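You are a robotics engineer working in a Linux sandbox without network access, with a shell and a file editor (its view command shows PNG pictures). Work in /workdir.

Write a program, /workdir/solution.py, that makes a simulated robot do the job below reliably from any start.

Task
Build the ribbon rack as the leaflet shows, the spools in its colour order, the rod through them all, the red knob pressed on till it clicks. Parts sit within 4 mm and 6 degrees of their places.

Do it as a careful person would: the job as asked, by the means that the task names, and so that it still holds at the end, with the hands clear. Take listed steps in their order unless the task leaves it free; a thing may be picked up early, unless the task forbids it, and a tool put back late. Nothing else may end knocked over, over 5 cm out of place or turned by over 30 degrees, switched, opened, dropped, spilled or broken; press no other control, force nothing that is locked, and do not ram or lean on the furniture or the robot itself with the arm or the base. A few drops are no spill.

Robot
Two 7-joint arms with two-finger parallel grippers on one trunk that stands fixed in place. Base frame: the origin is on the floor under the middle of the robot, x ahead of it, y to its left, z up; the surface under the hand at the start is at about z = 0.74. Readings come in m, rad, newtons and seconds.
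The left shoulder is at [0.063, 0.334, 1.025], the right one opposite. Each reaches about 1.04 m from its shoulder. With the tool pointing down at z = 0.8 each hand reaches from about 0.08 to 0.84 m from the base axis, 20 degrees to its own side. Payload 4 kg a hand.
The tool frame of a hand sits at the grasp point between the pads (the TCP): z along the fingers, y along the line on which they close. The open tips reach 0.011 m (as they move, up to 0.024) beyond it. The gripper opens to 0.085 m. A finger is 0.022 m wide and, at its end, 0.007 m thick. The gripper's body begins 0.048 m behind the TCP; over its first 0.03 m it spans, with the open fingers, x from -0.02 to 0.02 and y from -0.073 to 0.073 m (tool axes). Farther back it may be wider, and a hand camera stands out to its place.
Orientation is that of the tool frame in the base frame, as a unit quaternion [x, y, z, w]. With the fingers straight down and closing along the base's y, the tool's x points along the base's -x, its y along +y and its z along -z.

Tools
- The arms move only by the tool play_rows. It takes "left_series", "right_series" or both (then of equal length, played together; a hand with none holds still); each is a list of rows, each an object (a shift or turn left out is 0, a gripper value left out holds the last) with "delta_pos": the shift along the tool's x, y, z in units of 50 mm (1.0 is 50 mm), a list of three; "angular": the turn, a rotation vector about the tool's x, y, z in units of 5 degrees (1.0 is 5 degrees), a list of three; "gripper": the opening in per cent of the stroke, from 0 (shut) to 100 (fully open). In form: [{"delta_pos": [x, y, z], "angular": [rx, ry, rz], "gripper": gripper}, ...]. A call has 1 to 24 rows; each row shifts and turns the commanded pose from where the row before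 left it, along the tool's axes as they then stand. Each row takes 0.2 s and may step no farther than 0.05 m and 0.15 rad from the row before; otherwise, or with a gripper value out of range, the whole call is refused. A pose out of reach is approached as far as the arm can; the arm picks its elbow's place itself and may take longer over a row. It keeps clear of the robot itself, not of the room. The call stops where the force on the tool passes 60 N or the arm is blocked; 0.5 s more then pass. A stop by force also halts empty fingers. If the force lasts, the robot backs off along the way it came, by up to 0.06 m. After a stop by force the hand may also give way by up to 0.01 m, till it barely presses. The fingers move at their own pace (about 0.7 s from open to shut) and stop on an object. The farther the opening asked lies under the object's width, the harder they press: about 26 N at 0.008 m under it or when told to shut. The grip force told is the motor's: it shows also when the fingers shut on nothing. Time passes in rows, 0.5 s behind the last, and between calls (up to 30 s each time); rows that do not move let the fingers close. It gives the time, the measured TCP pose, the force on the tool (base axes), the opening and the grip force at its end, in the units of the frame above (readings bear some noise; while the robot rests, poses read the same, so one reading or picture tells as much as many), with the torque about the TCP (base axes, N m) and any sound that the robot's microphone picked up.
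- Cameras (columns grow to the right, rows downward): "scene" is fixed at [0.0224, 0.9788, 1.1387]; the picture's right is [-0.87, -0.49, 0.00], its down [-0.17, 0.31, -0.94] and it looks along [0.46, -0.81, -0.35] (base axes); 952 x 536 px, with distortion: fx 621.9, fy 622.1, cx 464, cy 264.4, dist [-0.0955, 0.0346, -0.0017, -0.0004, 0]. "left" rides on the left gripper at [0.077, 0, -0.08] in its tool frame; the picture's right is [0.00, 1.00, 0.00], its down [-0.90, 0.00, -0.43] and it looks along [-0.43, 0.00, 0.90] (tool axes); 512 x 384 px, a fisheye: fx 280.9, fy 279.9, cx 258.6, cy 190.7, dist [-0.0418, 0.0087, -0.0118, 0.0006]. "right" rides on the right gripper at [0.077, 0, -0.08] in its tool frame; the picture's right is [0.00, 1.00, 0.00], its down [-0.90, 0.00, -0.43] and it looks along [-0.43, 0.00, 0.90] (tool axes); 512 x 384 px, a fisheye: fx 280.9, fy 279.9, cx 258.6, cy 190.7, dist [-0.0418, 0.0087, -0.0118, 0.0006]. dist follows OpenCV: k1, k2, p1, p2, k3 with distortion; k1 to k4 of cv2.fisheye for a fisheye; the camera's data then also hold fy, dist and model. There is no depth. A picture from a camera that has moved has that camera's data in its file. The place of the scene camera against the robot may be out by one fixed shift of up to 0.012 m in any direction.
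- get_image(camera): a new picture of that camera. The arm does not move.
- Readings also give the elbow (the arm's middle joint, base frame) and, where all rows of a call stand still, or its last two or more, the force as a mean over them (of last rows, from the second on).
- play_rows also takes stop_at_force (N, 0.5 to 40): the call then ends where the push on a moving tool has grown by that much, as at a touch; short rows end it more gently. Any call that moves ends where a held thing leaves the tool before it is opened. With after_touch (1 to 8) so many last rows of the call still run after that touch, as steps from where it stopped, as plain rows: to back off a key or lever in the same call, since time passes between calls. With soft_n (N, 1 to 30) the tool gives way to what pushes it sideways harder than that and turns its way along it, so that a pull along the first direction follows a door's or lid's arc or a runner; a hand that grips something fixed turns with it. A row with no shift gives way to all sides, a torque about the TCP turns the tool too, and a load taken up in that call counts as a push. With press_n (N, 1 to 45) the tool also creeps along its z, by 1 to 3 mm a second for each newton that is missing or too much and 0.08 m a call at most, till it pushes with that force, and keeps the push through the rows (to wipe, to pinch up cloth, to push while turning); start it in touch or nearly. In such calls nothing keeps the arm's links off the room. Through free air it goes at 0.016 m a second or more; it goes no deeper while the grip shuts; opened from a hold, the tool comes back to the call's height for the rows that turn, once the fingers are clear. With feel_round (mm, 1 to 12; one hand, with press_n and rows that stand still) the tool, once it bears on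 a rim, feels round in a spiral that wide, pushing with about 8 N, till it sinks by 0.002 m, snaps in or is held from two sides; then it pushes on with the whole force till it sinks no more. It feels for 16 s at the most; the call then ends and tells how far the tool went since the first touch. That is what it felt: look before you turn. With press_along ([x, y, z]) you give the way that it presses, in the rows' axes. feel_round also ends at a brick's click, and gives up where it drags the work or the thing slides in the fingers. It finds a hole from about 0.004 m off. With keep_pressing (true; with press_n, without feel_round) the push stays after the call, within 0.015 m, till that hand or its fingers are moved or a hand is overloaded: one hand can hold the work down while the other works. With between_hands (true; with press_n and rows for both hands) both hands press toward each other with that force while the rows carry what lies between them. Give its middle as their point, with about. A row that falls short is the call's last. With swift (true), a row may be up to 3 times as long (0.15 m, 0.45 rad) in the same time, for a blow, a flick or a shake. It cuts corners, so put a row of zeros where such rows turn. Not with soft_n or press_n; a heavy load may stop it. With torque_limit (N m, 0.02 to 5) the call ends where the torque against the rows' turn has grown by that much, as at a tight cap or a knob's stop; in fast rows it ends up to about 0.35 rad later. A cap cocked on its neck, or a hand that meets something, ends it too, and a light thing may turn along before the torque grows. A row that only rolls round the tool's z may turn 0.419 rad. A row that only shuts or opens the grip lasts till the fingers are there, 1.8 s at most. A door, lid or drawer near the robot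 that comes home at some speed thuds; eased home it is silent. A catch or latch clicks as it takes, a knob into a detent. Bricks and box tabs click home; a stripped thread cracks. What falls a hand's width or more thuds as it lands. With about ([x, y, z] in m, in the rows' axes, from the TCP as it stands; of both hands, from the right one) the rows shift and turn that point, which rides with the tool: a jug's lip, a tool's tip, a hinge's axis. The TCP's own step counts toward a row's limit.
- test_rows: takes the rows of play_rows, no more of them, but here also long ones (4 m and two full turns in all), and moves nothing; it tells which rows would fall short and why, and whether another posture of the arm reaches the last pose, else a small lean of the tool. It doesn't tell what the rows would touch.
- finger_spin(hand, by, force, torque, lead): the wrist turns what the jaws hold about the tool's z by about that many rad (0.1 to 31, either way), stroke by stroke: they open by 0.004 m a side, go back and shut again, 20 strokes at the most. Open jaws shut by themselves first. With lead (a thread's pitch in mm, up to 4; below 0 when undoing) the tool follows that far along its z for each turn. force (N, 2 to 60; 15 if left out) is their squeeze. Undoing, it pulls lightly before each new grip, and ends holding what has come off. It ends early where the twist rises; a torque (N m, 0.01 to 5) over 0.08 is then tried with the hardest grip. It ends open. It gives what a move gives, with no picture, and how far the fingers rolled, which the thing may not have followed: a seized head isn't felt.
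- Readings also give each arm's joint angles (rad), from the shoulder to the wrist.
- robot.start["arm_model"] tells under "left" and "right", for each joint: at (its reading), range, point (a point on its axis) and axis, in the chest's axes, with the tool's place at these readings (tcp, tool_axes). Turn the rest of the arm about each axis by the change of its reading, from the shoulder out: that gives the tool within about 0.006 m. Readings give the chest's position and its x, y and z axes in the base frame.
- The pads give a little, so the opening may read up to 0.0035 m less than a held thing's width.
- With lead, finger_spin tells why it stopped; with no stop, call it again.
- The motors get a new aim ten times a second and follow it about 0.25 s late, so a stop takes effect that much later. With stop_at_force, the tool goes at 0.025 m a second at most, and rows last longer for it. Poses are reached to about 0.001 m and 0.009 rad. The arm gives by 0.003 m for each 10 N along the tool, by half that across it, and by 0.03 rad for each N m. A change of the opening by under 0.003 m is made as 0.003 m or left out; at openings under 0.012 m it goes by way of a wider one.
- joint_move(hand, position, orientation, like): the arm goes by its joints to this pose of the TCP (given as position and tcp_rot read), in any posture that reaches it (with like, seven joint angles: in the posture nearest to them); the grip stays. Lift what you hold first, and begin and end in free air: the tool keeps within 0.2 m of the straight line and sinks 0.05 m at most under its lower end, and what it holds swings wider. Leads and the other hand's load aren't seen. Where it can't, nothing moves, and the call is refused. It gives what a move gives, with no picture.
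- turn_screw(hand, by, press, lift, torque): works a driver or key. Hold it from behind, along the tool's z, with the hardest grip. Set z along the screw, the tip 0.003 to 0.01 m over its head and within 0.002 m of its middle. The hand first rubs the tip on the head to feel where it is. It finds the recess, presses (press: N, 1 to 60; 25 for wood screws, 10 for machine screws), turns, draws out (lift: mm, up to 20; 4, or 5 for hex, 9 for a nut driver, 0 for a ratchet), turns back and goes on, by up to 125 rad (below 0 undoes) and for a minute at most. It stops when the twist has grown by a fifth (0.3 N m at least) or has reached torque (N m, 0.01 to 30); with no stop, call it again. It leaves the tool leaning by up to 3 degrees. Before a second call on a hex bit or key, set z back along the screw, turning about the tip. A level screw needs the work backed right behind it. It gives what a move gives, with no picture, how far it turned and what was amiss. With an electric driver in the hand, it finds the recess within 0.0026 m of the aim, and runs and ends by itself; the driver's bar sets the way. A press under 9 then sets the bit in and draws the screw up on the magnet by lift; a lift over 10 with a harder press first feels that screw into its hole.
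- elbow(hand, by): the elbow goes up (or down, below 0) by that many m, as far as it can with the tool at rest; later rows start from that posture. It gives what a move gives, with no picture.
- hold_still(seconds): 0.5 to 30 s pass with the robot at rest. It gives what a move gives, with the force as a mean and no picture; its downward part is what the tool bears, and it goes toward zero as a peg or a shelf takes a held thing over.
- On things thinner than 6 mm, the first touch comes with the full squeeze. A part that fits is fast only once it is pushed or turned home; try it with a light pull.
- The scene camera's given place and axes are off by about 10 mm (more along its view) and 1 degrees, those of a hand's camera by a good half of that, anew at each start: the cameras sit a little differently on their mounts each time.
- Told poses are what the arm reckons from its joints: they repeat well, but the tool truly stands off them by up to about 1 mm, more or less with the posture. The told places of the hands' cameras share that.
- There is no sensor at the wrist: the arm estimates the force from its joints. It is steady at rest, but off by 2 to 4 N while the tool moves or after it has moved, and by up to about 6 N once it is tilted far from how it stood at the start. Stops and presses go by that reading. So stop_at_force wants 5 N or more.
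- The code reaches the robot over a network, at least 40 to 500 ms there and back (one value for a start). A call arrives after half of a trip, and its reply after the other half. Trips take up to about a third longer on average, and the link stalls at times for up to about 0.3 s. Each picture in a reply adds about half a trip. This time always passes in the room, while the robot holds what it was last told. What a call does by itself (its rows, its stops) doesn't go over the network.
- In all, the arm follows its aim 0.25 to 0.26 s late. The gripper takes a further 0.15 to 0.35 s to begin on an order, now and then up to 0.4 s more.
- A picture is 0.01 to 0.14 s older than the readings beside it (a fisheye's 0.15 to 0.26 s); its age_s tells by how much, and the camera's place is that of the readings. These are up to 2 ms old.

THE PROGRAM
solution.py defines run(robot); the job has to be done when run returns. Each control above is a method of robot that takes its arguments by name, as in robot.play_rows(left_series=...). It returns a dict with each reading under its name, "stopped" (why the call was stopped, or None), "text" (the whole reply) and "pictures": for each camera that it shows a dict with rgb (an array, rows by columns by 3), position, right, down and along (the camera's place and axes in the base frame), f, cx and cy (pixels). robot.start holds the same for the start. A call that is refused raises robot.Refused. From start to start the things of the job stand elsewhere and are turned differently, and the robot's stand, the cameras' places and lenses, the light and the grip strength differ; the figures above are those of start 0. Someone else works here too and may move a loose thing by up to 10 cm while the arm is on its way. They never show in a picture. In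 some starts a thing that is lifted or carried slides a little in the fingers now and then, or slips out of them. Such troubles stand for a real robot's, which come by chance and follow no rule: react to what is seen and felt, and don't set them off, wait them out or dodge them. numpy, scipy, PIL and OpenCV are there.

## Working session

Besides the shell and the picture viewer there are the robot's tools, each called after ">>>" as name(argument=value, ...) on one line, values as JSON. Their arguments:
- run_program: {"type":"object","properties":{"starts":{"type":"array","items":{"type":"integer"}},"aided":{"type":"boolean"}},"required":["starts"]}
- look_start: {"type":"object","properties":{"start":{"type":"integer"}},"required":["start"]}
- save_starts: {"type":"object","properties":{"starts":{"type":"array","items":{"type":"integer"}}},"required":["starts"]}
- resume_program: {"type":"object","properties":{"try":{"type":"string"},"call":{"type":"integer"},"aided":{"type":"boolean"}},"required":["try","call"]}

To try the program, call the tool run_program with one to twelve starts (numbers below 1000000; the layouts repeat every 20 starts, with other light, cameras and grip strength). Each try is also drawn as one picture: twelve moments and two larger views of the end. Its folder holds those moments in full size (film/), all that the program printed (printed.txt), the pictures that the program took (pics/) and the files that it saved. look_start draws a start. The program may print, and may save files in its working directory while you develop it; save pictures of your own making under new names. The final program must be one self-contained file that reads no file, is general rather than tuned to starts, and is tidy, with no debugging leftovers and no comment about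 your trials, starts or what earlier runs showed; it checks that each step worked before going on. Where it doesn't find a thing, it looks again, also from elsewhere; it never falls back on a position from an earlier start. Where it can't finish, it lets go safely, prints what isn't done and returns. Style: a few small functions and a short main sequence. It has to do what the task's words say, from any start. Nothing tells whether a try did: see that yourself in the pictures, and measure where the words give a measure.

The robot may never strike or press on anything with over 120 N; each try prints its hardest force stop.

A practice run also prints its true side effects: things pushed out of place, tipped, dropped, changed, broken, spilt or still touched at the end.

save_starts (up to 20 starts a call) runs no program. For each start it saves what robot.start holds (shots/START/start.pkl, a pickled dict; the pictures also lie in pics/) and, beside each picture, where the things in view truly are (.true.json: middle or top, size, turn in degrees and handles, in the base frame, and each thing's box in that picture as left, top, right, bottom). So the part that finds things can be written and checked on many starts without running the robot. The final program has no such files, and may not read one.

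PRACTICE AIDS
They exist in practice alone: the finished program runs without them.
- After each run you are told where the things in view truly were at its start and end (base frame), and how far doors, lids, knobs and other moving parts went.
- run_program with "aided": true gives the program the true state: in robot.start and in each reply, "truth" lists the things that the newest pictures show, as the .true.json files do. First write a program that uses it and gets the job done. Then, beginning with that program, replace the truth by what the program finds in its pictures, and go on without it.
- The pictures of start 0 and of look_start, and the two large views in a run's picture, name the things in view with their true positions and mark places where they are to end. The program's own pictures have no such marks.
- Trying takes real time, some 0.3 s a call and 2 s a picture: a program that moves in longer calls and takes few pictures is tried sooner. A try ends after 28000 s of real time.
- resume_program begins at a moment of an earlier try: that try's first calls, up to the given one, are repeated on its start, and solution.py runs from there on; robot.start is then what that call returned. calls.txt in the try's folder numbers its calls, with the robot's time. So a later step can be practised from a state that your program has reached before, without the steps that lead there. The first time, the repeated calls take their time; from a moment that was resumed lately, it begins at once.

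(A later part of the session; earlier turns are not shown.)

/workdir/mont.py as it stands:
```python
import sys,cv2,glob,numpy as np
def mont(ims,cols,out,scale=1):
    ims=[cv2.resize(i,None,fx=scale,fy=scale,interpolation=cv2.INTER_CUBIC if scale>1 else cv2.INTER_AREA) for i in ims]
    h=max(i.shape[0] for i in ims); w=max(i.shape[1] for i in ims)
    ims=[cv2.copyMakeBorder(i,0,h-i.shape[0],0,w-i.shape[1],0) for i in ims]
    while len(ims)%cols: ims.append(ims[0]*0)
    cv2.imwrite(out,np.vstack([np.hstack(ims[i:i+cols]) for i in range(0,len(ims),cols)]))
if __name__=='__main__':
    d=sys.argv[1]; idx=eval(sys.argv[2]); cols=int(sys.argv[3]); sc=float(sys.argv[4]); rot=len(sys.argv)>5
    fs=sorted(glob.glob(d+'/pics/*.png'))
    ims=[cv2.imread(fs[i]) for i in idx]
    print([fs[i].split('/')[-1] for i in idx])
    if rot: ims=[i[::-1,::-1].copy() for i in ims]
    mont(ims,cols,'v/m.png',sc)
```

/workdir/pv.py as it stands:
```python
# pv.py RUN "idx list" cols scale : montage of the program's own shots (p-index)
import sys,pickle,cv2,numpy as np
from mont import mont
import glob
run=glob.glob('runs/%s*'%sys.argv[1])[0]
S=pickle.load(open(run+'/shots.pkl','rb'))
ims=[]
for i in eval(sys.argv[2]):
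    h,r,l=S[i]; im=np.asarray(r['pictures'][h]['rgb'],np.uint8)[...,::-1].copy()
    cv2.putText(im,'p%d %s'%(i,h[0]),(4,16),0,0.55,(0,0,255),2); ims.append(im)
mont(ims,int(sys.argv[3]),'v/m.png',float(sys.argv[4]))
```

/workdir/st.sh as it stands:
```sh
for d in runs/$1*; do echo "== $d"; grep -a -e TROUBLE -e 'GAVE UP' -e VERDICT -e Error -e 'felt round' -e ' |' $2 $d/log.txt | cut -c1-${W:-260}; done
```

>>> run_program(starts=[20,21,22,24,25,26,27,28,29,30], aided=true)

```text
start 20: the program ran to its end; ended at 717 s after 468 calls; force stops 0; side effects: none; picture: runs/018_start20/film.png
truly, at the start (base frame, m): ribbon rack base middle [0.428, 0.185, 0.754], turned -97.0 degrees; rack end middle [0.474, 0.55, 0.784], turned -86.0 degrees; guide bar middle [0.386, 0.494, 0.757], turned -86.0 degrees; rack end middle [0.482, 0.45, 0.784], turned -86.0 degrees; guide bar middle [0.342, 0.491, 0.757], turned -86.0 degrees; pink ribbon spool middle [0.362, -0.091, 0.775], turned 176.0 degrees; orange ribbon spool middle [0.466, -0.038, 0.775], turned 176.0 degrees; yellow ribbon spool middle [0.458, -0.158, 0.775], turned 176.0 degrees; green ribbon spool middle [0.366, -0.032, 0.775], turned 176.0 degrees; blue ribbon spool middle [0.354, -0.211, 0.775], turned 176.0 degrees; purple ribbon spool middle [0.462, -0.098, 0.775], turned 176.0 degrees; spool rod middle [0.294, 0.487, 0.764], turned -100.0 degrees; red end knob middle [0.299, -0.057, 0.765], turned 86.0 degrees; rack parts board middle [0.406, 0.495, 0.75], turned -86.0 degrees; white ribbon spool middle [0.358, -0.151, 0.775], turned 176.0 degrees; ribbon spool board middle [0.389, -0.123, 0.75], turned -94.0 degrees
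truly, at the end (base frame, m): ribbon rack base middle [0.427, 0.184, 0.754], turned -96.0 degrees; rack end middle [0.437, 0.279, 0.78], turned -96.0 degrees; guide bar middle [0.475, 0.177, 0.773], turned -96.0 degrees; rack end middle [0.416, 0.088, 0.78], turned -96.0 degrees; guide bar middle [0.378, 0.188, 0.773], turned -96.0 degrees; pink ribbon spool middle [0.436, 0.256, 0.783], turned 174.0 degrees; orange ribbon spool middle [0.432, 0.227, 0.782], turned 174.0 degrees; yellow ribbon spool middle [0.429, 0.198, 0.782], turned 172.0 degrees; green ribbon spool middle [0.425, 0.168, 0.783], turned 174.0 degrees; blue ribbon spool middle [0.423, 0.139, 0.782], turned 174.0 degrees; purple ribbon spool middle [0.42, 0.11, 0.782], turned 174.0 degrees; spool rod middle [0.427, 0.188, 0.783], turned 174.0 degrees; red end knob middle [0.415, 0.069, 0.783], turned -6.0 degrees; white ribbon spool middle [0.359, -0.151, 0.775], turned 176.0 degrees; rack parts board middle [0.406, 0.495, 0.75], turned -86.0 degrees; ribbon spool board middle [0.39, -0.123, 0.75], turned -94.0 degrees

start 21: the program ran to its end; ended at 725 s after 512 calls; force stops 0; side effects: none; picture: runs/018_start21/film.png
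truly, at the start (base frame, m): ribbon rack base middle [0.545, 0.071, 0.754], turned -91.0 degrees; rack end middle [0.579, 0.409, 0.784], turned -96.0 degrees; guide bar middle [0.482, 0.368, 0.757], turned -96.0 degrees; rack end middle [0.569, 0.309, 0.784], turned -96.0 degrees; guide bar middle [0.438, 0.372, 0.757], turned -96.0 degrees; pink ribbon spool middle [0.446, -0.23, 0.775], turned -167.0 degrees; orange ribbon spool middle [0.53, -0.149, 0.775], turned -167.0 degrees; yellow ribbon spool middle [0.556, -0.266, 0.775], turned -167.0 degrees; green ribbon spool middle [0.432, -0.171, 0.775], turned -167.0 degrees; blue ribbon spool middle [0.472, -0.347, 0.775], turned -167.0 degrees; purple ribbon spool middle [0.543, -0.208, 0.775], turned -167.0 degrees; spool rod middle [0.391, 0.377, 0.764], turned -110.0 degrees; red end knob middle [0.375, -0.215, 0.765], turned 103.0 degrees; white ribbon spool middle [0.459, -0.288, 0.775], turned -167.0 degrees; rack parts board middle [0.502, 0.366, 0.75], turned -96.0 degrees; ribbon spool board middle [0.481, -0.252, 0.75], turned -77.0 degrees
truly, at the end (base frame, m): ribbon rack base middle [0.546, 0.068, 0.754], turned -90.0 degrees; rack end middle [0.546, -0.029, 0.78], turned -90.0 degrees; guide bar middle [0.595, 0.066, 0.773], turned -90.0 degrees; rack end middle [0.547, 0.163, 0.78], turned -90.0 degrees; guide bar middle [0.498, 0.067, 0.773], turned -90.0 degrees; pink ribbon spool middle [0.546, 0.14, 0.783], turned 0.0 degrees; orange ribbon spool middle [0.548, 0.112, 0.783], turned 180.0 degrees; yellow ribbon spool middle [0.547, 0.082, 0.782], turned 0.0 degrees; green ribbon spool middle [0.547, 0.053, 0.783], turned 180.0 degrees; blue ribbon spool middle [0.546, 0.024, 0.783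], turned 0.0 degrees; purple ribbon spool middle [0.546, -0.006, 0.783], turned 180.0 degrees; spool rod middle [0.546, 0.072, 0.783], turned 0.0 degrees; red end knob middle [0.545, -0.047, 0.783], turned 0.0 degrees; white ribbon spool middle [0.457, -0.288, 0.775], turned 13.0 degrees; rack parts board middle [0.502, 0.366, 0.75], turned -95.0 degrees; ribbon spool board middle [0.48, -0.252, 0.75], turned -77.0 degrees

start 22: the program ran to its end; ended at 440 s after 235 calls; force stops 0; side effects: none; picture: runs/018_start22/film.png
truly, at the start (base frame, m): ribbon rack base middle [0.425, 0.02, 0.754], turned -87.0 degrees; rack end middle [0.487, 0.352, 0.784], turned -98.0 degrees; guide bar middle [0.389, 0.315, 0.757], turned -98.0 degrees; rack end middle [0.473, 0.253, 0.784], turned -98.0 degrees; guide bar middle [0.345, 0.321, 0.757], turned -98.0 degrees; pink ribbon spool middle [0.353, -0.237, 0.775], turned 169.0 degrees; orange ribbon spool middle [0.462, -0.197, 0.775], turned 169.0 degrees; yellow ribbon spool middle [0.439, -0.315, 0.775], turned 169.0 degrees; green ribbon spool middle [0.364, -0.178, 0.775], turned 169.0 degrees; blue ribbon spool middle [0.33, -0.355, 0.775], turned 169.0 degrees; purple ribbon spool middle [0.451, -0.256, 0.775], turned 169.0 degrees; spool rod middle [0.298, 0.328, 0.764], turned -112.0 degrees; red end knob middle [0.294, -0.195, 0.765], turned 80.0 degrees; white ribbon spool middle [0.341, -0.296, 0.775], turned 169.0 degrees; ribbon spool board middle [0.376, -0.272, 0.75], turned -101.0 degrees; ribbon rack leaflet middle [0.7, 0.016, 0.873], turned -85.0 degrees
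truly, at the end (base frame, m): ribbon rack base middle [0.425, 0.02, 0.754], turned -87.0 degrees; rack end middle [0.421, 0.118, 0.78], turned -87.0 degrees; guide bar middle [0.389, 0.315, 0.757], turned -98.0 degrees; rack end middle [0.43, -0.076, 0.78], turned -87.0 degrees; guide bar middle [0.345, 0.321, 0.757], turned -98.0 degrees; pink ribbon spool middle [0.421, 0.095, 0.793], turned -118.0 degrees; orange ribbon spool middle [0.462, -0.197, 0.775], turned 169.0 degrees; yellow ribbon spool middle [0.439, -0.315, 0.775], turned 169.0 degrees; green ribbon spool middle [0.364, -0.178, 0.775], turned 169.0 degrees; blue ribbon spool middle [0.33, -0.355, 0.775], turned 169.0 degrees; purple ribbon spool middle [0.451, -0.256, 0.775], turned 169.0 degrees; spool rod middle [0.298, 0.328, 0.764], turned 178.0 degrees; red end knob middle [0.294, -0.195, 0.765], turned 80.0 degrees; rack parts board middle [0.409, 0.313, 0.75], turned -98.0 degrees; white ribbon spool middle [0.341, -0.296, 0.775], turned 169.0 degrees; ribbon spool board middle [0.376, -0.272, 0.75], turned -101.0 degrees
Stopped: it is not where it was
Not fitted: pink spool, orange spool, yellow spool, green spool, blue spool, purple spool, far bar, near bar, rod, knob

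start 24: the program ran to its end; ended at 668 s after 453 calls; force stops 0; side effects: none; picture: runs/018_start24/film.png
truly, at the start (base frame, m): ribbon rack base middle [0.477, 0.062, 0.754], turned -87.0 degrees; rack end middle [0.504, 0.431, 0.784], turned -79.0 degrees; guide bar middle [0.423, 0.364, 0.757], turned -79.0 degrees; rack end middle [0.523, 0.333, 0.784], turned -79.0 degrees; guide bar middle [0.38, 0.355, 0.757], turned -79.0 degrees; pink ribbon spool middle [0.404, -0.203, 0.775], turned -174.0 degrees; orange ribbon spool middle [0.497, -0.132, 0.775], turned -174.0 degrees; yellow ribbon spool middle [0.511, -0.251, 0.775], turned -174.0 degrees; green ribbon spool middle [0.398, -0.143, 0.775], turned -174.0 degrees; blue ribbon spool middle [0.418, -0.322, 0.775], turned -174.0 degrees; purple ribbon spool middle [0.504, -0.192, 0.775], turned -174.0 degrees; spool rod middle [0.333, 0.346, 0.764], turned -93.0 degrees; red end knob middle [0.336, -0.181, 0.765], turned 97.0 degrees; white ribbon spool middle [0.411, -0.263, 0.775], turned -174.0 degrees; ribbon spool board middle [0.437, -0.23, 0.75], turned -84.0 degrees; rack parts board middle [0.443, 0.368, 0.75], turned -79.0 degrees
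truly, at the end (base frame, m): ribbon rack base middle [0.477, 0.06, 0.754], turned -87.0 degrees; rack end middle [0.472, 0.156, 0.78], turned -87.0 degrees; guide bar middle [0.525, 0.062, 0.773], turned 93.0 degrees; rack end middle [0.482, -0.036, 0.78], turned -87.0 degrees; guide bar middle [0.428, 0.057, 0.773], turned 93.0 degrees; pink ribbon spool middle [0.474, 0.133, 0.783], turned -177.0 degrees; orange ribbon spool middle [0.474, 0.104, 0.783], turned 3.0 degrees; yellow ribbon spool middle [0.475, 0.075, 0.783], turned 3.0 degrees; green ribbon spool middle [0.478, 0.046, 0.783], turned -177.0 degrees; blue ribbon spool middle [0.479, 0.017, 0.783], turned 3.0 degrees; purple ribbon spool middle [0.479, -0.012, 0.783], turned 3.0 degrees; spool rod middle [0.476, 0.064, 0.783], turned 3.0 degrees; red end knob middle [0.483, -0.055, 0.783], turned 172.0 degrees; white ribbon spool middle [0.414, -0.262, 0.775], turned -174.0 degrees; rack parts board middle [0.444, 0.368, 0.75], turned -79.0 degrees; ribbon spool board middle [0.439, -0.229, 0.75], turned -84.0 degrees

start 25: the program ran to its end; ended at 698 s after 465 calls; force stops 0; side effects: none; picture: runs/018_start25/film.png
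truly, at the start (base frame, m): ribbon rack base middle [0.496, 0.069, 0.754], turned -94.0 degrees; rack end middle [0.526, 0.428, 0.784], turned -90.0 degrees; guide bar middle [0.434, 0.377, 0.757], turned -90.0 degrees; rack end middle [0.527, 0.328, 0.784], turned -90.0 degrees; guide bar middle [0.39, 0.377, 0.757], turned -90.0 degrees; pink ribbon spool middle [0.414, -0.208, 0.775], turned -163.0 degrees; orange ribbon spool middle [0.492, -0.121, 0.775], turned -163.0 degrees; yellow ribbon spool middle [0.527, -0.236, 0.775], turned -163.0 degrees; green ribbon spool middle [0.396, -0.151, 0.775], turned -163.0 degrees; blue ribbon spool middle [0.45, -0.323, 0.775], turned -163.0 degrees; purple ribbon spool middle [0.51, -0.178, 0.775], turned -163.0 degrees; spool rod middle [0.342, 0.377, 0.764], turned -104.0 degrees; red end knob middle [0.342, -0.199, 0.765], turned 108.0 degrees; white ribbon spool middle [0.432, -0.265, 0.775], turned -163.0 degrees; ribbon spool board middle [0.451, -0.228, 0.75], turned -73.0 degrees; rack parts board middle [0.454, 0.377, 0.75], turned -90.0 degrees
truly, at the end (base frame, m): ribbon rack base middle [0.497, 0.07, 0.754], turned -94.0 degrees; rack end middle [0.49, -0.026, 0.78], turned -94.0 degrees; guide bar middle [0.546, 0.066, 0.773], turned -94.0 degrees; rack end middle [0.504, 0.166, 0.78], turned -94.0 degrees; guide bar middle [0.449, 0.073, 0.773], turned -94.0 degrees; pink ribbon spool middle [0.503, 0.143, 0.783], turned 176.0 degrees; orange ribbon spool middle [0.5, 0.115, 0.783], turned 176.0 degrees; yellow ribbon spool middle [0.499, 0.085, 0.783], turned 176.0 degrees; green ribbon spool middle [0.497, 0.057, 0.783], turned 176.0 degrees; blue ribbon spool middle [0.493, 0.028, 0.783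], turned -4.0 degrees; purple ribbon spool middle [0.493, -0.001, 0.783], turned 176.0 degrees; spool rod middle [0.498, 0.074, 0.783], turned 176.0 degrees; red end knob middle [0.489, -0.044, 0.783], turned 176.0 degrees; white ribbon spool middle [0.433, -0.265, 0.775], turned -163.0 degrees; ribbon spool board middle [0.452, -0.228, 0.75], turned -73.0 degrees; rack parts board middle [0.455, 0.377, 0.75], turned -90.0 degrees

start 26: the program ran to its end; ended at 665 s after 484 calls; force stops 0; side effects: none; picture: runs/018_start26/film.png
truly, at the start (base frame, m): ribbon rack base middle [0.546, 0.075, 0.754], turned -99.0 degrees; rack end middle [0.567, 0.421, 0.784], turned -88.0 degrees; guide bar middle [0.477, 0.368, 0.757], turned -88.0 degrees; rack end middle [0.571, 0.321, 0.784], turned -88.0 degrees; guide bar middle [0.433, 0.367, 0.757], turned -88.0 degrees; pink ribbon spool middle [0.461, -0.19, 0.775], turned 166.0 degrees; orange ribbon spool middle [0.572, -0.156, 0.775], turned 166.0 degrees; yellow ribbon spool middle [0.543, -0.272, 0.775], turned 166.0 degrees; green ribbon spool middle [0.475, -0.132, 0.775], turned 166.0 degrees; blue ribbon spool middle [0.432, -0.306, 0.775], turned 166.0 degrees; purple ribbon spool middle [0.558, -0.214, 0.775], turned 166.0 degrees; spool rod middle [0.385, 0.365, 0.764], turned -102.0 degrees; red end knob middle [0.404, -0.145, 0.765], turned 77.0 degrees; white ribbon spool middle [0.446, -0.248, 0.775], turned 166.0 degrees; ribbon spool board middle [0.482, -0.226, 0.75], turned -104.0 degrees; rack parts board middle [0.497, 0.369, 0.75], turned -88.0 degrees
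truly, at the end (base frame, m): ribbon rack base middle [0.54, 0.07, 0.754], turned -99.0 degrees; rack end middle [0.555, 0.164, 0.78], turned -99.0 degrees; guide bar middle [0.589, 0.062, 0.773], turned -99.0 degrees; rack end middle [0.526, -0.025, 0.78], turned -99.0 degrees; guide bar middle [0.492, 0.076, 0.773], turned -99.0 degrees; pink ribbon spool middle [0.552, 0.141, 0.783], turned 171.0 degrees; orange ribbon spool middle [0.548, 0.113, 0.783], turned 171.0 degrees; yellow ribbon spool middle [0.542, 0.083, 0.782], turned 171.0 degrees; green ribbon spool middle [0.539, 0.054, 0.782], turned 171.0 degrees; blue ribbon spool middle [0.533, 0.026, 0.782], turned 171.0 degrees; purple ribbon spool middle [0.53, -0.003, 0.783], turned 171.0 degrees; spool rod middle [0.541, 0.074, 0.783], turned 171.0 degrees; red end knob middle [0.523, -0.043, 0.783], turned -7.0 degrees; white ribbon spool middle [0.445, -0.248, 0.775], turned -14.0 degrees; ribbon spool board middle [0.482, -0.226, 0.75], turned -104.0 degrees; rack parts board middle [0.495, 0.369, 0.75], turned -88.0 degrees

start 27: the program ran to its end; ended at 738 s after 514 calls; force stops 0; side effects: none; picture: runs/018_start27/film.png
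truly, at the start (base frame, m): ribbon rack base middle [0.545, 0.06, 0.754], turned -71.0 degrees; rack end middle [0.576, 0.438, 0.784], turned -87.0 degrees; guide bar middle [0.487, 0.384, 0.757], turned -87.0 degrees; rack end middle [0.581, 0.338, 0.784], turned -87.0 degrees; guide bar middle [0.443, 0.382, 0.757], turned -87.0 degrees; pink ribbon spool middle [0.457, -0.206, 0.775], turned -177.0 degrees; orange ribbon spool middle [0.554, -0.141, 0.775], turned -177.0 degrees; yellow ribbon spool middle [0.56, -0.261, 0.775], turned -177.0 degrees; green ribbon spool middle [0.454, -0.146, 0.775], turned -177.0 degrees; blue ribbon spool middle [0.463, -0.326, 0.775], turned -177.0 degrees; purple ribbon spool middle [0.557, -0.201, 0.775], turned -177.0 degrees; spool rod middle [0.395, 0.379, 0.764], turned -102.0 degrees; red end knob middle [0.39, -0.179, 0.765], turned 93.0 degrees; white ribbon spool middle [0.46, -0.266, 0.775], turned -177.0 degrees; ribbon spool board middle [0.488, -0.235, 0.75], turned -87.0 degrees; rack parts board middle [0.507, 0.385, 0.75], turned -87.0 degrees
truly, at the end (base frame, m): ribbon rack base middle [0.547, 0.057, 0.754], turned -71.0 degrees; rack end middle [0.516, 0.148, 0.78], turned -71.0 degrees; guide bar middle [0.594, 0.073, 0.773], turned -71.0 degrees; rack end middle [0.579, -0.034, 0.78], turned -71.0 degrees; guide bar middle [0.501, 0.041, 0.773], turned -71.0 degrees; pink ribbon spool middle [0.524, 0.126, 0.783], turned -161.0 degrees; orange ribbon spool middle [0.533, 0.099, 0.783], turned -160.0 degrees; yellow ribbon spool middle [0.541, 0.071, 0.783], turned -161.0 degrees; green ribbon spool middle [0.551, 0.044, 0.783], turned 19.0 degrees; blue ribbon spool middle [0.56, 0.017,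 0.783], turned 19.0 degrees; purple ribbon spool middle [0.57, -0.011, 0.783], turned 19.0 degrees; spool rod middle [0.546, 0.061, 0.783], turned 19.0 degrees; red end knob middle [0.585, -0.051, 0.783], turned 19.0 degrees; white ribbon spool middle [0.462, -0.266, 0.775], turned -178.0 degrees; ribbon spool board middle [0.49, -0.235, 0.75], turned -87.0 degrees; rack parts board middle [0.507, 0.385, 0.75], turned -87.0 degrees

start 28: the program ran to its end; ended at 724 s after 492 calls; force stops 0; side effects: none; picture: runs/018_start28/film.png
truly, at the start (base frame, m): ribbon rack base middle [0.438, 0.07, 0.754], turned -94.0 degrees; rack end middle [0.472, 0.413, 0.784], turned -86.0 degrees; guide bar middle [0.384, 0.357, 0.757], turned -86.0 degrees; rack end middle [0.479, 0.314, 0.784], turned -86.0 degrees; guide bar middle [0.34, 0.354, 0.757], turned -86.0 degrees; pink ribbon spool middle [0.365, -0.188, 0.775], turned 179.0 degrees; orange ribbon spool middle [0.466, -0.129, 0.775], turned 179.0 degrees; yellow ribbon spool middle [0.464, -0.249, 0.775], turned 179.0 degrees; green ribbon spool middle [0.366, -0.128, 0.775], turned 179.0 degrees; blue ribbon spool middle [0.363, -0.308, 0.775], turned 179.0 degrees; purple ribbon spool middle [0.465, -0.189, 0.775], turned 179.0 degrees; spool rod middle [0.292, 0.351, 0.764], turned -100.0 degrees; red end knob middle [0.3, -0.157, 0.765], turned 90.0 degrees; ribbon rack leaflet middle [0.717, 0.09, 0.873], turned -104.0 degrees; rack parts board middle [0.404, 0.359, 0.75], turned -86.0 degrees; white ribbon spool middle [0.364, -0.248, 0.775], turned 179.0 degrees
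truly, at the end (base frame, m): ribbon rack base middle [0.435, 0.068, 0.754], turned -93.0 degrees; rack end middle [0.441, 0.163, 0.78], turned -93.0 degrees; guide bar middle [0.484, 0.064, 0.773], turned -94.0 degrees; rack end middle [0.429, -0.028, 0.78], turned -93.0 degrees; guide bar middle [0.387, 0.07, 0.773], turned -93.0 degrees; pink ribbon spool middle [0.439, 0.141, 0.783], turned -4.0 degrees; orange ribbon spool middle [0.437, 0.112, 0.783], turned -4.0 degrees; yellow ribbon spool middle [0.435, 0.083, 0.783], turned -3.0 degrees; green ribbon spool middle [0.434, 0.054, 0.783], turned -4.0 degrees; blue ribbon spool middle [0.433, 0.024, 0.783], turned 177.0 degrees; purple ribbon spool middle [0.43, -0.005, 0.783], turned -4.0 degrees; spool rod middle [0.435, 0.072, 0.783], turned 177.0 degrees; red end knob middle [0.428, -0.047, 0.783], turned -3.0 degrees; white ribbon spool middle [0.366, -0.248, 0.775], turned 179.0 degrees; rack parts board middle [0.404, 0.359, 0.75], turned -86.0 degrees; ribbon spool board middle [0.396, -0.218, 0.75], turned -91.0 degrees

start 29: the program ran to its end; ended at 708 s after 470 calls; force stops 0; side effects: none; picture: runs/018_start29/film.png
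truly, at the start (base frame, m): ribbon rack base middle [0.436, 0.039, 0.754], turned -96.0 degrees; rack end middle [0.465, 0.389, 0.784], turned -89.0 degrees; guide bar middle [0.374, 0.337, 0.757], turned -89.0 degrees; rack end middle [0.467, 0.289, 0.784], turned -89.0 degrees; guide bar middle [0.33, 0.335, 0.757], turned -89.0 degrees; pink ribbon spool middle [0.369, -0.246, 0.775], turned 175.0 degrees; orange ribbon spool middle [0.474, -0.195, 0.775], turned 175.0 degrees; yellow ribbon spool middle [0.464, -0.314, 0.775], turned 175.0 degrees; green ribbon spool middle [0.375, -0.186, 0.775], turned 175.0 degrees; blue ribbon spool middle [0.359, -0.365, 0.775], turned 175.0 degrees; purple ribbon spool middle [0.469, -0.254, 0.775], turned 175.0 degrees; spool rod middle [0.282, 0.334, 0.764], turned -103.0 degrees; red end knob middle [0.306, -0.21, 0.765], turned 85.0 degrees; white ribbon spool middle [0.364, -0.305, 0.775], turned 175.0 degrees; ribbon spool board middle [0.396, -0.278, 0.75], turned -95.0 degrees; ribbon rack leaflet middle [0.706, 0.01, 0.873], turned -84.0 degrees
truly, at the end (base frame, m): ribbon rack base middle [0.435, 0.036, 0.754], turned -97.0 degrees; rack end middle [0.446, 0.131, 0.78], turned -97.0 degrees; guide bar middle [0.483, 0.029, 0.773], turned 83.0 degrees; rack end middle [0.424, -0.06, 0.78], turned -97.0 degrees; guide bar middle [0.386, 0.04, 0.773], turned 83.0 degrees; pink ribbon spool middle [0.443, 0.108, 0.783], turned -7.0 degrees; orange ribbon spool middle [0.44, 0.078, 0.783], turned 173.0 degrees; yellow ribbon spool middle [0.437, 0.051, 0.783], turned 173.0 degrees; green ribbon spool middle [0.433, 0.02, 0.783], turned 173.0 degrees; blue ribbon spool middle [0.429, -0.008, 0.783], turned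 -7.0 degrees; purple ribbon spool middle [0.426, -0.036, 0.783], turned -7.0 degrees; spool rod middle [0.436, 0.04, 0.783], turned -7.0 degrees; red end knob middle [0.422, -0.078, 0.783], turned 173.0 degrees; white ribbon spool middle [0.365, -0.305, 0.775], turned 175.0 degrees; ribbon spool board middle [0.397, -0.278, 0.75], turned -95.0 degrees; rack parts board middle [0.393, 0.337, 0.75], turned -89.0 degrees

start 30: the program ran to its end; ended at 660 s after 469 calls; force stops 0; side effects: none; picture: runs/018_start30/film.png
truly, at the start (base frame, m): ribbon rack base middle [0.421, 0.11, 0.754], turned -105.0 degrees; rack end middle [0.468, 0.452, 0.784], turned -91.0 degrees; guide bar middle [0.375, 0.404, 0.757], turned -91.0 degrees; rack end middle [0.466, 0.352, 0.784], turned -91.0 degrees; guide bar middle [0.331, 0.405, 0.757], turned -91.0 degrees; pink ribbon spool middle [0.349, -0.183, 0.775], turned -157.0 degrees; orange ribbon spool middle [0.418, -0.089, 0.775], turned -157.0 degrees; yellow ribbon spool middle [0.465, -0.2, 0.775], turned -157.0 degrees; green ribbon spool middle [0.326, -0.128, 0.775], turned -157.0 degrees; blue ribbon spool middle [0.396, -0.294, 0.775], turned -157.0 degrees; purple ribbon spool middle [0.441, -0.144, 0.775], turned -157.0 degrees; spool rod middle [0.283, 0.406, 0.764], turned -105.0 degrees; red end knob middle [0.277, -0.182, 0.765], turned 113.0 degrees; ribbon rack leaflet middle [0.71, 0.11, 0.873], turned -96.0 degrees; white ribbon spool middle [0.373, -0.239, 0.775], turned -157.0 degrees; rack parts board middle [0.395, 0.404, 0.75], turned -91.0 degrees
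truly, at the end (base frame, m): ribbon rack base middle [0.417, 0.109, 0.754], turned -104.0 degrees; rack end middle [0.393, 0.015, 0.78], turned -104.0 degrees; guide bar middle [0.37, 0.12, 0.773], turned -104.0 degrees; rack end middle [0.441, 0.201, 0.78], turned -104.0 degrees; guide bar middle [0.465, 0.095, 0.773], turned -104.0 degrees; pink ribbon spool middle [0.436, 0.179, 0.783], turned 165.0 degrees; orange ribbon spool middle [0.429, 0.152, 0.783], turned 166.0 degrees; yellow ribbon spool middle [0.42, 0.124, 0.783], turned -14.0 degrees; green ribbon spool middle [0.414, 0.094, 0.783], turned 166.0 degrees; blue ribbon spool middle [0.406, 0.067, 0.783], turned -14.0 degrees; purple ribbon spool middle [0.4, 0.038, 0.783], turned 165.0 degrees; spool rod middle [0.419, 0.113, 0.783], turned 166.0 degrees; red end knob middle [0.389, -0.003, 0.783], turned 165.0 degrees; white ribbon spool middle [0.376, -0.237, 0.775], turned -157.0 degrees; ribbon spool board middle [0.392, -0.198, 0.75], turned -67.0 degrees; rack parts board middle [0.394, 0.404, 0.75], turned -91.0 degrees
```

```bash
cd /workdir; sed -i "s/ \$d\/log.txt | cut/ \$d\/log.txt | grep -a -v doubt | cut/" st.sh; W=220 sh st.sh 018; for d in runs/018*; do grep -a -c doubt $d/log.txt; done | xargs
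```

```text
== runs/018_start20
#468 p118 VERDICT   716.10 ['snap441'] rac:0.5 gui:2.0 rac:1.1 gui:1.2 pin:1.5 ora:1.6 yel:1.6 gre:1.7 blu:2.4 pur:2.5 spo:0.8 red:1.2 |
== runs/018_start21
#122 p36 TROUBLE fit_part pink spool it slipped out of the fingers |pink spool [500, -95, 756] y97.0 t173
#130 p40 TROUBLE? moved far bar |pink spool [500, -95, 756] y97.0 t173
#130 p40 TROUBLE? moved near bar |pink spool [500, -95, 756] y97.0 t173
#512 p129 VERDICT   724.90 ['snap486'] rac:1.0 gui:2.0 rac:1.4 gui:1.4 pin:0.7 ora:2.1 yel:1.9 gre:1.2 blu:0.7 pur:1.6 spo:0.7 red:1.2 |
== runs/018_start22
#90 p28 TROUBLE fit_part left end it has shifted in the fingers |rack end [425, 171, 799] y-87.0 t1
#164 p45 TROUBLE fit_part pink spool it slipped out of the fingers |pink spool [421, 95, 793] y-118.0 t71
#176 p50 TROUBLE fit_part pink spool it is not where it was |pink spool [421, 95, 793] y-118.0 t71
#186 p54 TROUBLE? moved near bar |pink spool [421, 95, 793] y-118.0 t71
#192 p56 TROUBLE fit_part pink spool it is not where it was |pink spool [421, 95, 793] y-118.0 t71
#205 p61 TROUBLE fit_part pink spool it is not where it was |pink spool [421, 95, 793] y-118.0 t71
#218 p66 TROUBLE fit_part pink spool it is not where it was |pink spool [421, 95, 793] y-118.0 t71
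#231 p71 TROUBLE fit_part pink spool it is not where it was |pink spool [421, 95, 793] y-118.0 t71
#235 p73 VERDICT   439.00 [] rac:2.4 gui:298.3 rac:0.1 gui:305.6 pin:9.9 ora:263.5 yel:349.9 gre:193.8 blu:345.6 pur:205.0 spo:329.5 red:171.0 |pink spool [421, 95, 793] y-118.0 t71
== runs/018_start24
#453 p117 VERDICT   668.00 ['snap426'] rac:0.1 gui:1.1 rac:0.1 gui:0.4 pin:1.1 ora:1.0 yel:1.4 gre:0.7 blu:0.7 pur:1.9 spo:1.0 red:0.8 |
== runs/018_start25
#465 p120 VERDICT   697.20 ['snap440'] rac:0.4 gui:0.6 rac:0.4 gui:1.0 pin:1.3 ora:1.7 yel:1.2 gre:1.8 blu:1.8 pur:1.8 spo:1.0 red:0.5 |
== runs/018_start26
#65 p21 felt round right end [0.34 -4.07 0.48 0.75 -2.99 -0.63]
#484 p123 VERDICT   665.20 ['snap456'] rac:0.8 gui:0.7 rac:1.0 gui:1.7 pin:1.0 ora:1.3 yel:2.0 gre:2.6 blu:1.8 pur:2.0 spo:0.7 red:1.0 |rack base [540, 70, 754] y-99.0 t0
== runs/018_start27
#71 p21 felt round right end [-2.4 -3.38 -2.29 0.24 1.01 0.13]
#187 p48 TROUBLE fit_part yellow spool it slipped out of the fingers |yellow spoo [560, -249, 766] y-77.0 t0
#207 p54 TROUBLE fit_part yellow spool it slipped out of the fingers |yellow spoo [504, -147, 775] y63.0 t90
#514 p127 VERDICT   737.40 ['snap486'] rac:0.3 gui:0.7 rac:0.8 gui:0.3 pin:0.9 ora:1.0 yel:1.4 gre:1.1 blu:1.7 pur:1.0 spo:0.7 red:0.9 |
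== runs/018_start28
#321 p85 TROUBLE? unseated orange spool |
#492 p127 VERDICT   723.50 ['snap466'] rac:1.3 gui:1.4 rac:1.0 gui:1.1 pin:0.8 ora:0.8 yel:1.0 gre:0.7 blu:0.8 pur:1.4 spo:0.7 red:1.3 |
== runs/018_start29
#65 p21 felt round right end [-0.71 0.05 1.36 0.13 0.23 0.02]
#470 p118 VERDICT   707.70 ['snap443'] rac:0.8 gui:1.2 rac:1.0 gui:2.0 pin:1.0 ora:1.3 yel:0.8 gre:1.7 blu:1.2 pur:0.5 spo:0.8 red:1.1 |
== runs/018_start30
#61 p21 felt round right end [1.2 -3.19 0.82 0.85 -2.23 0.06]
#469 p119 VERDICT   660.00 ['snap444'] rac:1.2 gui:1.0 rac:1.4 gui:2.2 pin:1.6 ora:1.7 yel:1.2 gre:1.2 blu:0.7 pur:1.0 spo:1.1 red:1.1 |
8 8 0 7 10 13 5 12 8 9
```

```bash
cd /workdir && grep -a -v -e check runs/018_start22/log.txt | awk -F'[# ]' '($2>=84 && $2<=130) || ($2>=155 && $2<=192)' | cut -c1-190 | head -90
```

```text
#86 p26    hang left end 0 0 [109] [167] [-2.78 1.07 1.7 0.16 -2.9 0.22]
#90 p28 measure left end [-5.72 -0.18 11.14 0.1 -0.36 -0.02] [0.28 1.8 0.06] [79 21 65 195 32 56] [119 186 65 195 41 68] [9.41 0.85 13.67 -0.26 -3.26 0.2]
#90 p28 TROUBLE fit_part left end it has shifted in the fingers |rack end [425, 171, 799] y-87.0 t1
#94 p29 base 1.00 223 [-0.29 1.34 0.05] <423.4 20.5 754.0 h2.88>{ribbon ra [425, 20, 754] y-87.0 t0}
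#106 p32    cand wood 0.85 [1134 14840 0 0] <290.8 23.3 778.5 h0.30>{rack end [291, 24, 778] y-90.0 t0}
#106 p32    cand wood 0.27 [10350 14355 0 0] <289.8 15.6 775.2 h117.24>{rack end [291, 24, 778] y-90.0 t0}
#106 p32    cand wood 0.85 [1135 14841 0 0] <290.8 23.3 778.5 h0.30>{rack end [291, 24, 778] y-90.0 t0}
#106 p32    cand wood 0.82 [1137 14823 0 0] <291.0 23.3 778.5 h-179.69>{rack end [291, 24, 778] y-90.0 t0}
#106 p32    cand wood 0.00 [0 0 0 2501] <495.0 -254.2 831.3 h115.69>{purple ri [451, -256, 775] y169.0 t90}
#106 p32 identify left end 0.85 <290.8 23.3 778.5 h0.30>{rack end [291, 24, 778] y-90.0 t0} [-0.01 1 -0]
#106 p32    stored? 0.43 <289.9 23.5 784.0 h0.15>{rack end [291, 24, 778] y-90.0 t0}
#106 p32 grasp left end -11.48 left True 16 [-0.1 -0.04 0] -179.70 [-0 0 29.05]
#109 p33 pick left end 0.95 227 [-0.41 0.14 0 -0.15] <290.4 23.4 778.5 h0.15>{rack end [291, 24, 778] y-90.0 t0}
#111 p34 pick left end 0.93 109 [0.11 0.12 0 -0.22] <290.5 23.5 778.5 h-0.07>{rack end [291, 24, 778] y-90.0 t0}
#115 p34 gripped left 9.90 [-0.38 -0.4 0.49 -0.13 0.08 -0.53]
#118 p35    hang left end 0 0 [55] [74] [2.89 1.17 0.87 0.04 -1.67 0.18]
#122 p37 measure left end [-1.33 -0.7 1.99 0.19 1.99 0.16] [0.63 -0.72 -0.06] [60 132 68 194 33 59] [69 152 68 195 35 68] [-1.73 0.36 2.08 -0.24 0.33 0.34]
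#126 p38 base 1.00 157 [0.07 -0.56 0.05] <424.1 19.2 754.0 h2.88>{ribbon ra [425, 20, 754] y-87.0 t0}
#156 p44 pick pink spool 0.94 97 [-0 -0.32 0 0.61] <351.1 -237.3 775.0 h-10.63>{pink ribb [353, -237, 775] y169.0 t90}
#158 p45 pick pink spool 0.99 103 [0.28 0.33 0 0.18] <351.4 -237.1 775.0 h-10.45>{pink ribb [353, -237, 775] y169.0 t90}
#161 p45 gripped right 57.60 [0.32 0.3 -0.34 0.06 0.64 0.26]
#164 p45 TROUBLE fit_part pink spool it slipped out of the fingers |pink spool [421, 95, 793] y-118.0 t71
#166 p46 base 1.00 170 [-0.29 0.41 0.03] <423.3 20.2 754.0 h2.94>{ribbon ra [425, 20, 754] y-87.0 t0}
#173 p49    cand pink 0.89 [40 5740 58 664] <419.6 94.5 793.5 h3.38>{pink ribb [421, 95, 793] y-118.0 t71}
#173 p49 identify pink spool 0.89 <419.6 94.5 793.5 h3.38>{pink ribb [421, 95, 793] y-118.0 t71} [-0.06 0.95 -0.3]
#173 p49 grasp pink spool 5.99 right True 16 [-17.65 -1.04 0] -86.62 [0 0 1.86]
#176 p50 pick pink spool 0.47 36 [-0.25 -4.39 -1.4 -2.25] <419.6 89.9 793.5 h1.02>{pink ribb [421, 95, 793] y-118.0 t71}
#176 p50 TROUBLE fit_part pink spool it is not where it was |pink spool [421, 95, 793] y-118.0 t71
#179 p51 base 0.99 171 [0.25 -0.16 -0.06] <423.5 20.1 754.0 h2.89>{ribbon ra [425, 20, 754] y-87.0 t0}
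#186 p54 TROUBLE? moved near bar |pink spool [421, 95, 793] y-118.0 t71
#186 p54    cand pink 0.87 [37 5751 73 688] <420.1 94.1 794.1 h3.00>{pink ribb [421, 95, 793] y-118.0 t71}
#186 p54    cand pink 0.89 [37 5750 76 687] <420.1 94.1 794.1 h-176.98>{pink ribb [421, 95, 793] y-118.0 t71}
#186 p54 identify pink spool 0.89 <420.1 94.1 794.1 h-176.98>{pink ribb [421, 95, 793] y-118.0 t71} [0.05 -0.95 0.3]
#186 p54    cand walnut 0.04 [39 680 0 14790] <419.8 26.2 767.9 h-165.74>{ribbon ra [425, 20, 754] y-87.0 t0}
#186 p54    cand walnut 0.00 [9 524 0 17513] <431.7 30.4 772.6 h22.24>{ribbon ra [425, 20, 754] y-87.0 t0}
#186 p54    cand walnut 0.01 [39 761 0 18052] <440.7 22.5 783.2 h-158.04>{ribbon ra [425, 20, 754] y-87.0 t0}
#186 p54    cand walnut 0.00 [24 489 0 19786] <409.3 28.4 780.2 h-159.53>{ribbon ra [425, 20, 754] y-87.0 t0}
#186 p54    cand walnut 0.65 [475 1703 0 803] <344.5 404.8 748.9 h170.84>{guide bar [345, 321, 757] y-98.0 t0}
#186 p54 identify near bar 0.65 <344.5 404.8 748.9 h170.84>{guide bar [345, 321, 757] y-98.0 t0} [-0.16 -0.99 -0.04]
#186 p54    stored? 0.36 <354.6 401.3 757.0 h172.45>{guide bar [345, 321, 757] y-98.0 t0}
#186 p54 grasp pink spool 5.90 right True 16 [-17.59 -0.93 0] -86.98 [0 0 1.86]
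#189 p55 pick pink spool 0.61 23 [-0.15 -2.94 -0.93 1.7] <420.1 91.0 794.1 h4.81>{pink ribb [421, 95, 793] y-118.0 t71}
#191 p56 pick pink spool 0.27 44 [-0.59 -2.61 -0.83 -1.68] <419.8 88.2 794.1 h3.04>{pink ribb [421, 95, 793] y-118.0 t71}
#192 p56 TROUBLE fit_part pink spool it is not where it was |pink spool [421, 95, 793] y-118.0 t71
```

```bash
cd /workdir && python pv.py 018_start22 "[26,27,28,46,47,48,49,50]" 4 0.9
```

```text
(no output)
```

View /workdir/v/m.png

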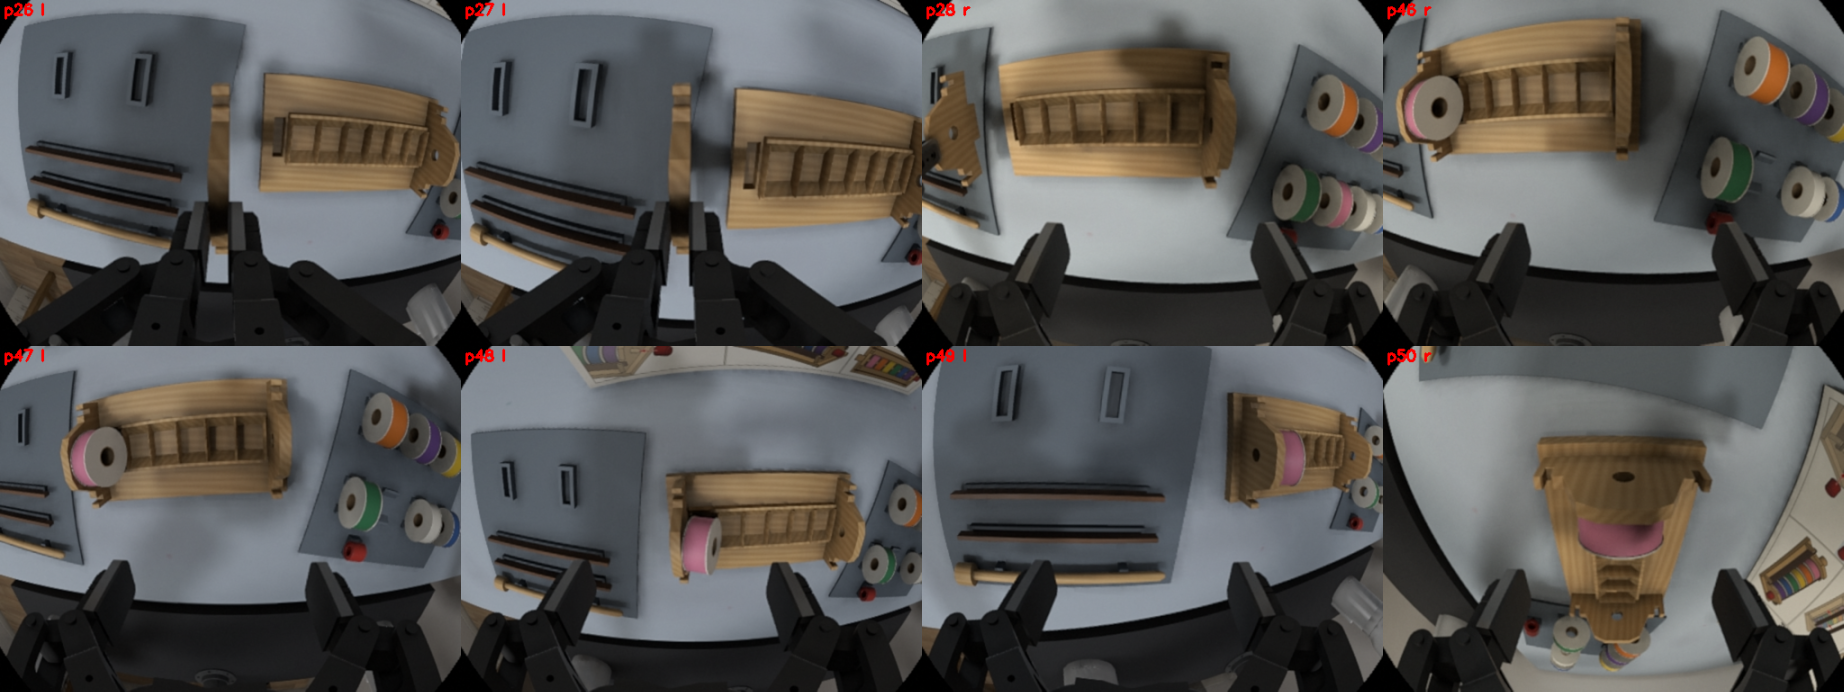

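```bash
cd /workdir && cat stats.py; for d in runs/017* runs/018*; do grep -a -e 'measure right end' -e 'down right end' -e 'measure left end' -e 'down left end' $d/log.txt | cut -d' ' -f3- | cut -c1-170 | sed "s/^/${d:14} /"; done
```

```text
import re,sys,glob,numpy as np,collections
np.set_printoptions(precision=1,suppress=True,linewidth=170)
D=collections.defaultdict(list)
for pre in sys.argv[1].split(','):
  for d in sorted(glob.glob('runs/%s*'%pre)):
    k=None
    for l in open(d+'/log.txt',errors='ignore'):
        a=[np.array(x.split(),float) for x in re.findall(r'\[([-\d.e ]+)\]',l)]
        m=re.search(r' measure (?:\w+ )?(\w+) \[',l)
        if m: k=m.group(1); g=a[4] if len(a)>4 else a[0]; b=a[1]; D[k,'grip'].append(g); D[k,'base'].append(b); D[k,'share'].append([10*a[2][0]/max(a[3][0],1)])
        if ' down ' in l: D[k,'blocked' if a[0][2]>7 else 'down'].append(np.r_[a[0][:3],g[[0,1,2,4]],b[:2]])
        if 'felt round' in l: D[k,'felt'].append(a[0][:3])
for key in sorted(D):
    v=np.array(D[key]); print(key,len(v),np.median(v,0),'sd',1.48*np.median(abs(v-np.median(v,0)),0),'min %.1f'%v.min() if key[1]=='share' else '')
    if len(sys.argv)>2 and ' '.join(key)==sys.argv[2]: print(v)
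3 measure right end [-4.38 -0.13 0.35 0.12 3.8 0.1] [-0.36 0.24 0.14] [130 117 86 230] [138 125 89 230] [0.55 -0.08 -0.2 -0.18 0.7 0.1]
3 down right end [-0.14 -0.28 1.25 0.07 -0.47 0.28]
3 measure left end [-2.5 -0.72 0.97 -0.1 2.63 -0.12] [0.23 0.28 0.08] [104 126 61 193 29 52] [110 142 61 196 32 66] [-0.7 -0.58 -0.89 0.08 -0.15 -0.2]
3 down left end [0.46 0.54 1.04 0.04 0.26 0.14]
20 measure right end [-2.38 -0.19 1.53 0.08 1.34 -0.4] [-0.46 1.83 0.22] [85 111 79 230] [96 137 83 230] [-0.8 0.89 -1.22 -0.23 -0.44 -0.54]
20 down right end [0.68 0.03 3.77 0.13 0.32 0.08]
20 measure left end [-1.92 0.31 1.01 0.04 1.56 -0.34] [-0.07 1.94 0.11] [86 114 63 196 25 45] [97 140 63 197 26 48] [-1.86 1.67 -2.24 -0.15 -0.71 -0.36]
20 down left end [0.67 -0.23 2.89 0.3 0.14 -0.1]
21 measure right end [-0.04 0.15 1.42 0.22 2.14 0.2] [-0.48 0.53 -0.19] [115 117 88 230] [116 134 88 230] [-1.59 1.08 0.05 -0.31 -0.2 0.19]
21 down right end [0.72 -0.21 -0.1 -0.03 -0.03 -0.5]
21 measure left end [0.67 0.22 -0.42 0.14 -1.68 0.11] [0.17 -0.17 -0.33] [83 159 68 194 27 56] [89 185 68 196 31 65] [-3.43 1.29 -0.96 -0.26 -0.44 0.1]
21 down left end [0.21 0.34 0.51 -0.08 0.09 -0.12]
22 measure right end [-1.71 0.22 1.1 0.2 2 0.19] [-0.34 -0.18 0.06] [48 130 95 230] [68 145 95 230] [0.13 1.06 0.11 -0.22 0.07 0.01]
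22 down right end [-0.35 -0.07 2.64 0.22 -0.06 0.08]
22 measure left end [-5.72 -0.18 11.14 0.1 -0.36 -0.02] [0.28 1.8 0.06] [79 21 65 195 32 56] [119 186 65 195 41 68] [9.41 0.85 13.67 -0.26 -3.26 0.2]
22 measure left end [-1.33 -0.7 1.99 0.19 1.99 0.16] [0.63 -0.72 -0.06] [60 132 68 194 33 59] [69 152 68 195 35 68] [-1.73 0.36 2.08 -0.24 0.33 0.34]
22 down left end [-0.07 -0.41 0.58 0.13 0.02 -0.01]
24 measure right end [-2.82 0.49 1.88 -0.04 2.73 -0.07] [-0.99 -0.21 0.08] [95 119 88 229] [102 131 88 230] [-0.68 0 -1.7 0.05 -0.2 -0.04]
24 down right end [-0.53 -0.07 1.25 -0.17 -0.03 0.03]
24 measure left end [-1.16 -0.41 -0.32 0.16 -1.29 0.02] [-0.32 0.63 0.15] [104 137 68 195 29 57] [104 160 68 196 34 66] [-1.04 -0.48 -1.62 -0.12 -0.01 0.03]
24 down left end [-0.01 -0.2 1.07 0.12 0.01 -0.07]
25 measure right end [-1.42 0.15 -0.21 -0.03 0.88 -0.41] [0.62 0.84 0.27] [39 144 93 229] [41 159 93 230] [0.53 0.32 0.03 0.08 0.22 -0]
25 down right end [0.46 -0.5 0.23 -0.31 -0.11 0.28]
25 measure left end [-1.74 -0.4 -0.51 -0.06 1.2 -0.76] [-0.23 0.86 0.13] [30 156 68 195 31 52] [41 172 68 196 34 65] [0.54 -0.45 -0.95 0.11 -0.11 -0.39]
25 down left end [-0.38 0.47 0.71 -0.23 0.22 0.34]
26 measure right end [-0.29 -0.3 0.56 0.13 -2.31 -0.34] [0.06 1.24 -0.17] [82 140 75 230] [88 171 92 230] [-3.19 0.36 -1.63 -0.16 -0.3 0.1]
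26 down right end [0.21 -0.15 13.57 -0.06 0.17 0.06]
26 measure left end [-3.13 -0.21 2.62 0.04 2.45 -0.11] [-0.12 0.37 0.04] [80 129 67 191 25 56] [91 155 67 197 30 66] [-2.74 0.23 -1.82 -0.14 -0.08 -0.22]
26 down left end [-0.03 -0.58 1.56 -0.22 0.28 0.03]
27 measure right end [-4.72 0.07 3.71 -0.05 2.5 -1.49] [-0.13 -1.03 -0.05] [58 118 112 229] [84 140 112 230] [1.93 -0.59 2.09 -0.44 0.53 -0.71]
27 down right end [0.02 0.21 10.27 0.08 0.11 0.14]
27 measure left end [-3.47 0.42 0.52 0.03 2.82 -0.41] [-0.26 -0.66 -0.09] [51 119 70 185 39 64] [78 136 71 186 43 71] [0.75 0.25 -0.42 -0.07 -0.7 -1.12]
27 down left end [0.48 0.29 0.27 -0.38 0.09 0.1]
28 measure right end [-2.02 -0.15 1.89 -0.13 1.92 -0.24] [-0.06 0.46 0.05] [88 142 107 230] [95 168 107 230] [-1.14 0.25 -0.45 0.03 -0.35 -0.17]
28 down right end [0.32 -0.46 1.69 -0.37 0.11 0.09]
28 measure left end [-0.71 0.47 0.07 0.09 2.2 -0.05] [0.48 0.4 0.17] [81 132 126 193 24 42] [87 156 126 197 25 53] [-2.02 0.55 -3 -0.2 -0.62 -0.18]
28 down left end [0.18 -0.35 2.44 -0.13 0.38 0.18]
29 measure right end [-0.54 -0.03 -0.13 -0.03 0.35 -0.5] [0.31 0.74 0.21] [119 118 89 230] [123 140 89 230] [-2.93 0.89 -0.73 -0.13 -0.23 -0.28]
29 down right end [-0.37 0.63 13.36 0.02 0.22 0.02]
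29 measure left end [0.33 0.01 -1.7 -0.09 -1.3 -0.7] [-0.01 -0.35 0.09] [126 150 68 195 31 57] [130 162 68 195 34 68] [-1.89 1.22 -1.1 0.03 -0.28 -0.22]
29 down left end [0.35 -0.05 1.36 -0.37 0.15 -0.06]
30 measure right end [0.94 0.33 -0.95 0.2 0.03 0.3] [0.71 1.99 -0.15] [80 118 82 230] [91 132 85 230] [-2.11 0.73 -2.77 -0.22 0 -0.04]
30 down right end [-0.2 -0.31 14.13 -0.14 0.07 0.29]
30 measure left end [-0.73 0.13 1.47 0.04 0.83 -0.32] [-0.14 0.04 -0.02] [102 141 68 194 20 60] [106 162 68 196 22 65] [0.41 0.69 -0.48 -0.12 -0.19 -0.39]
30 down left end [0.43 0 0.74 0.02 0.06 0.06]
```

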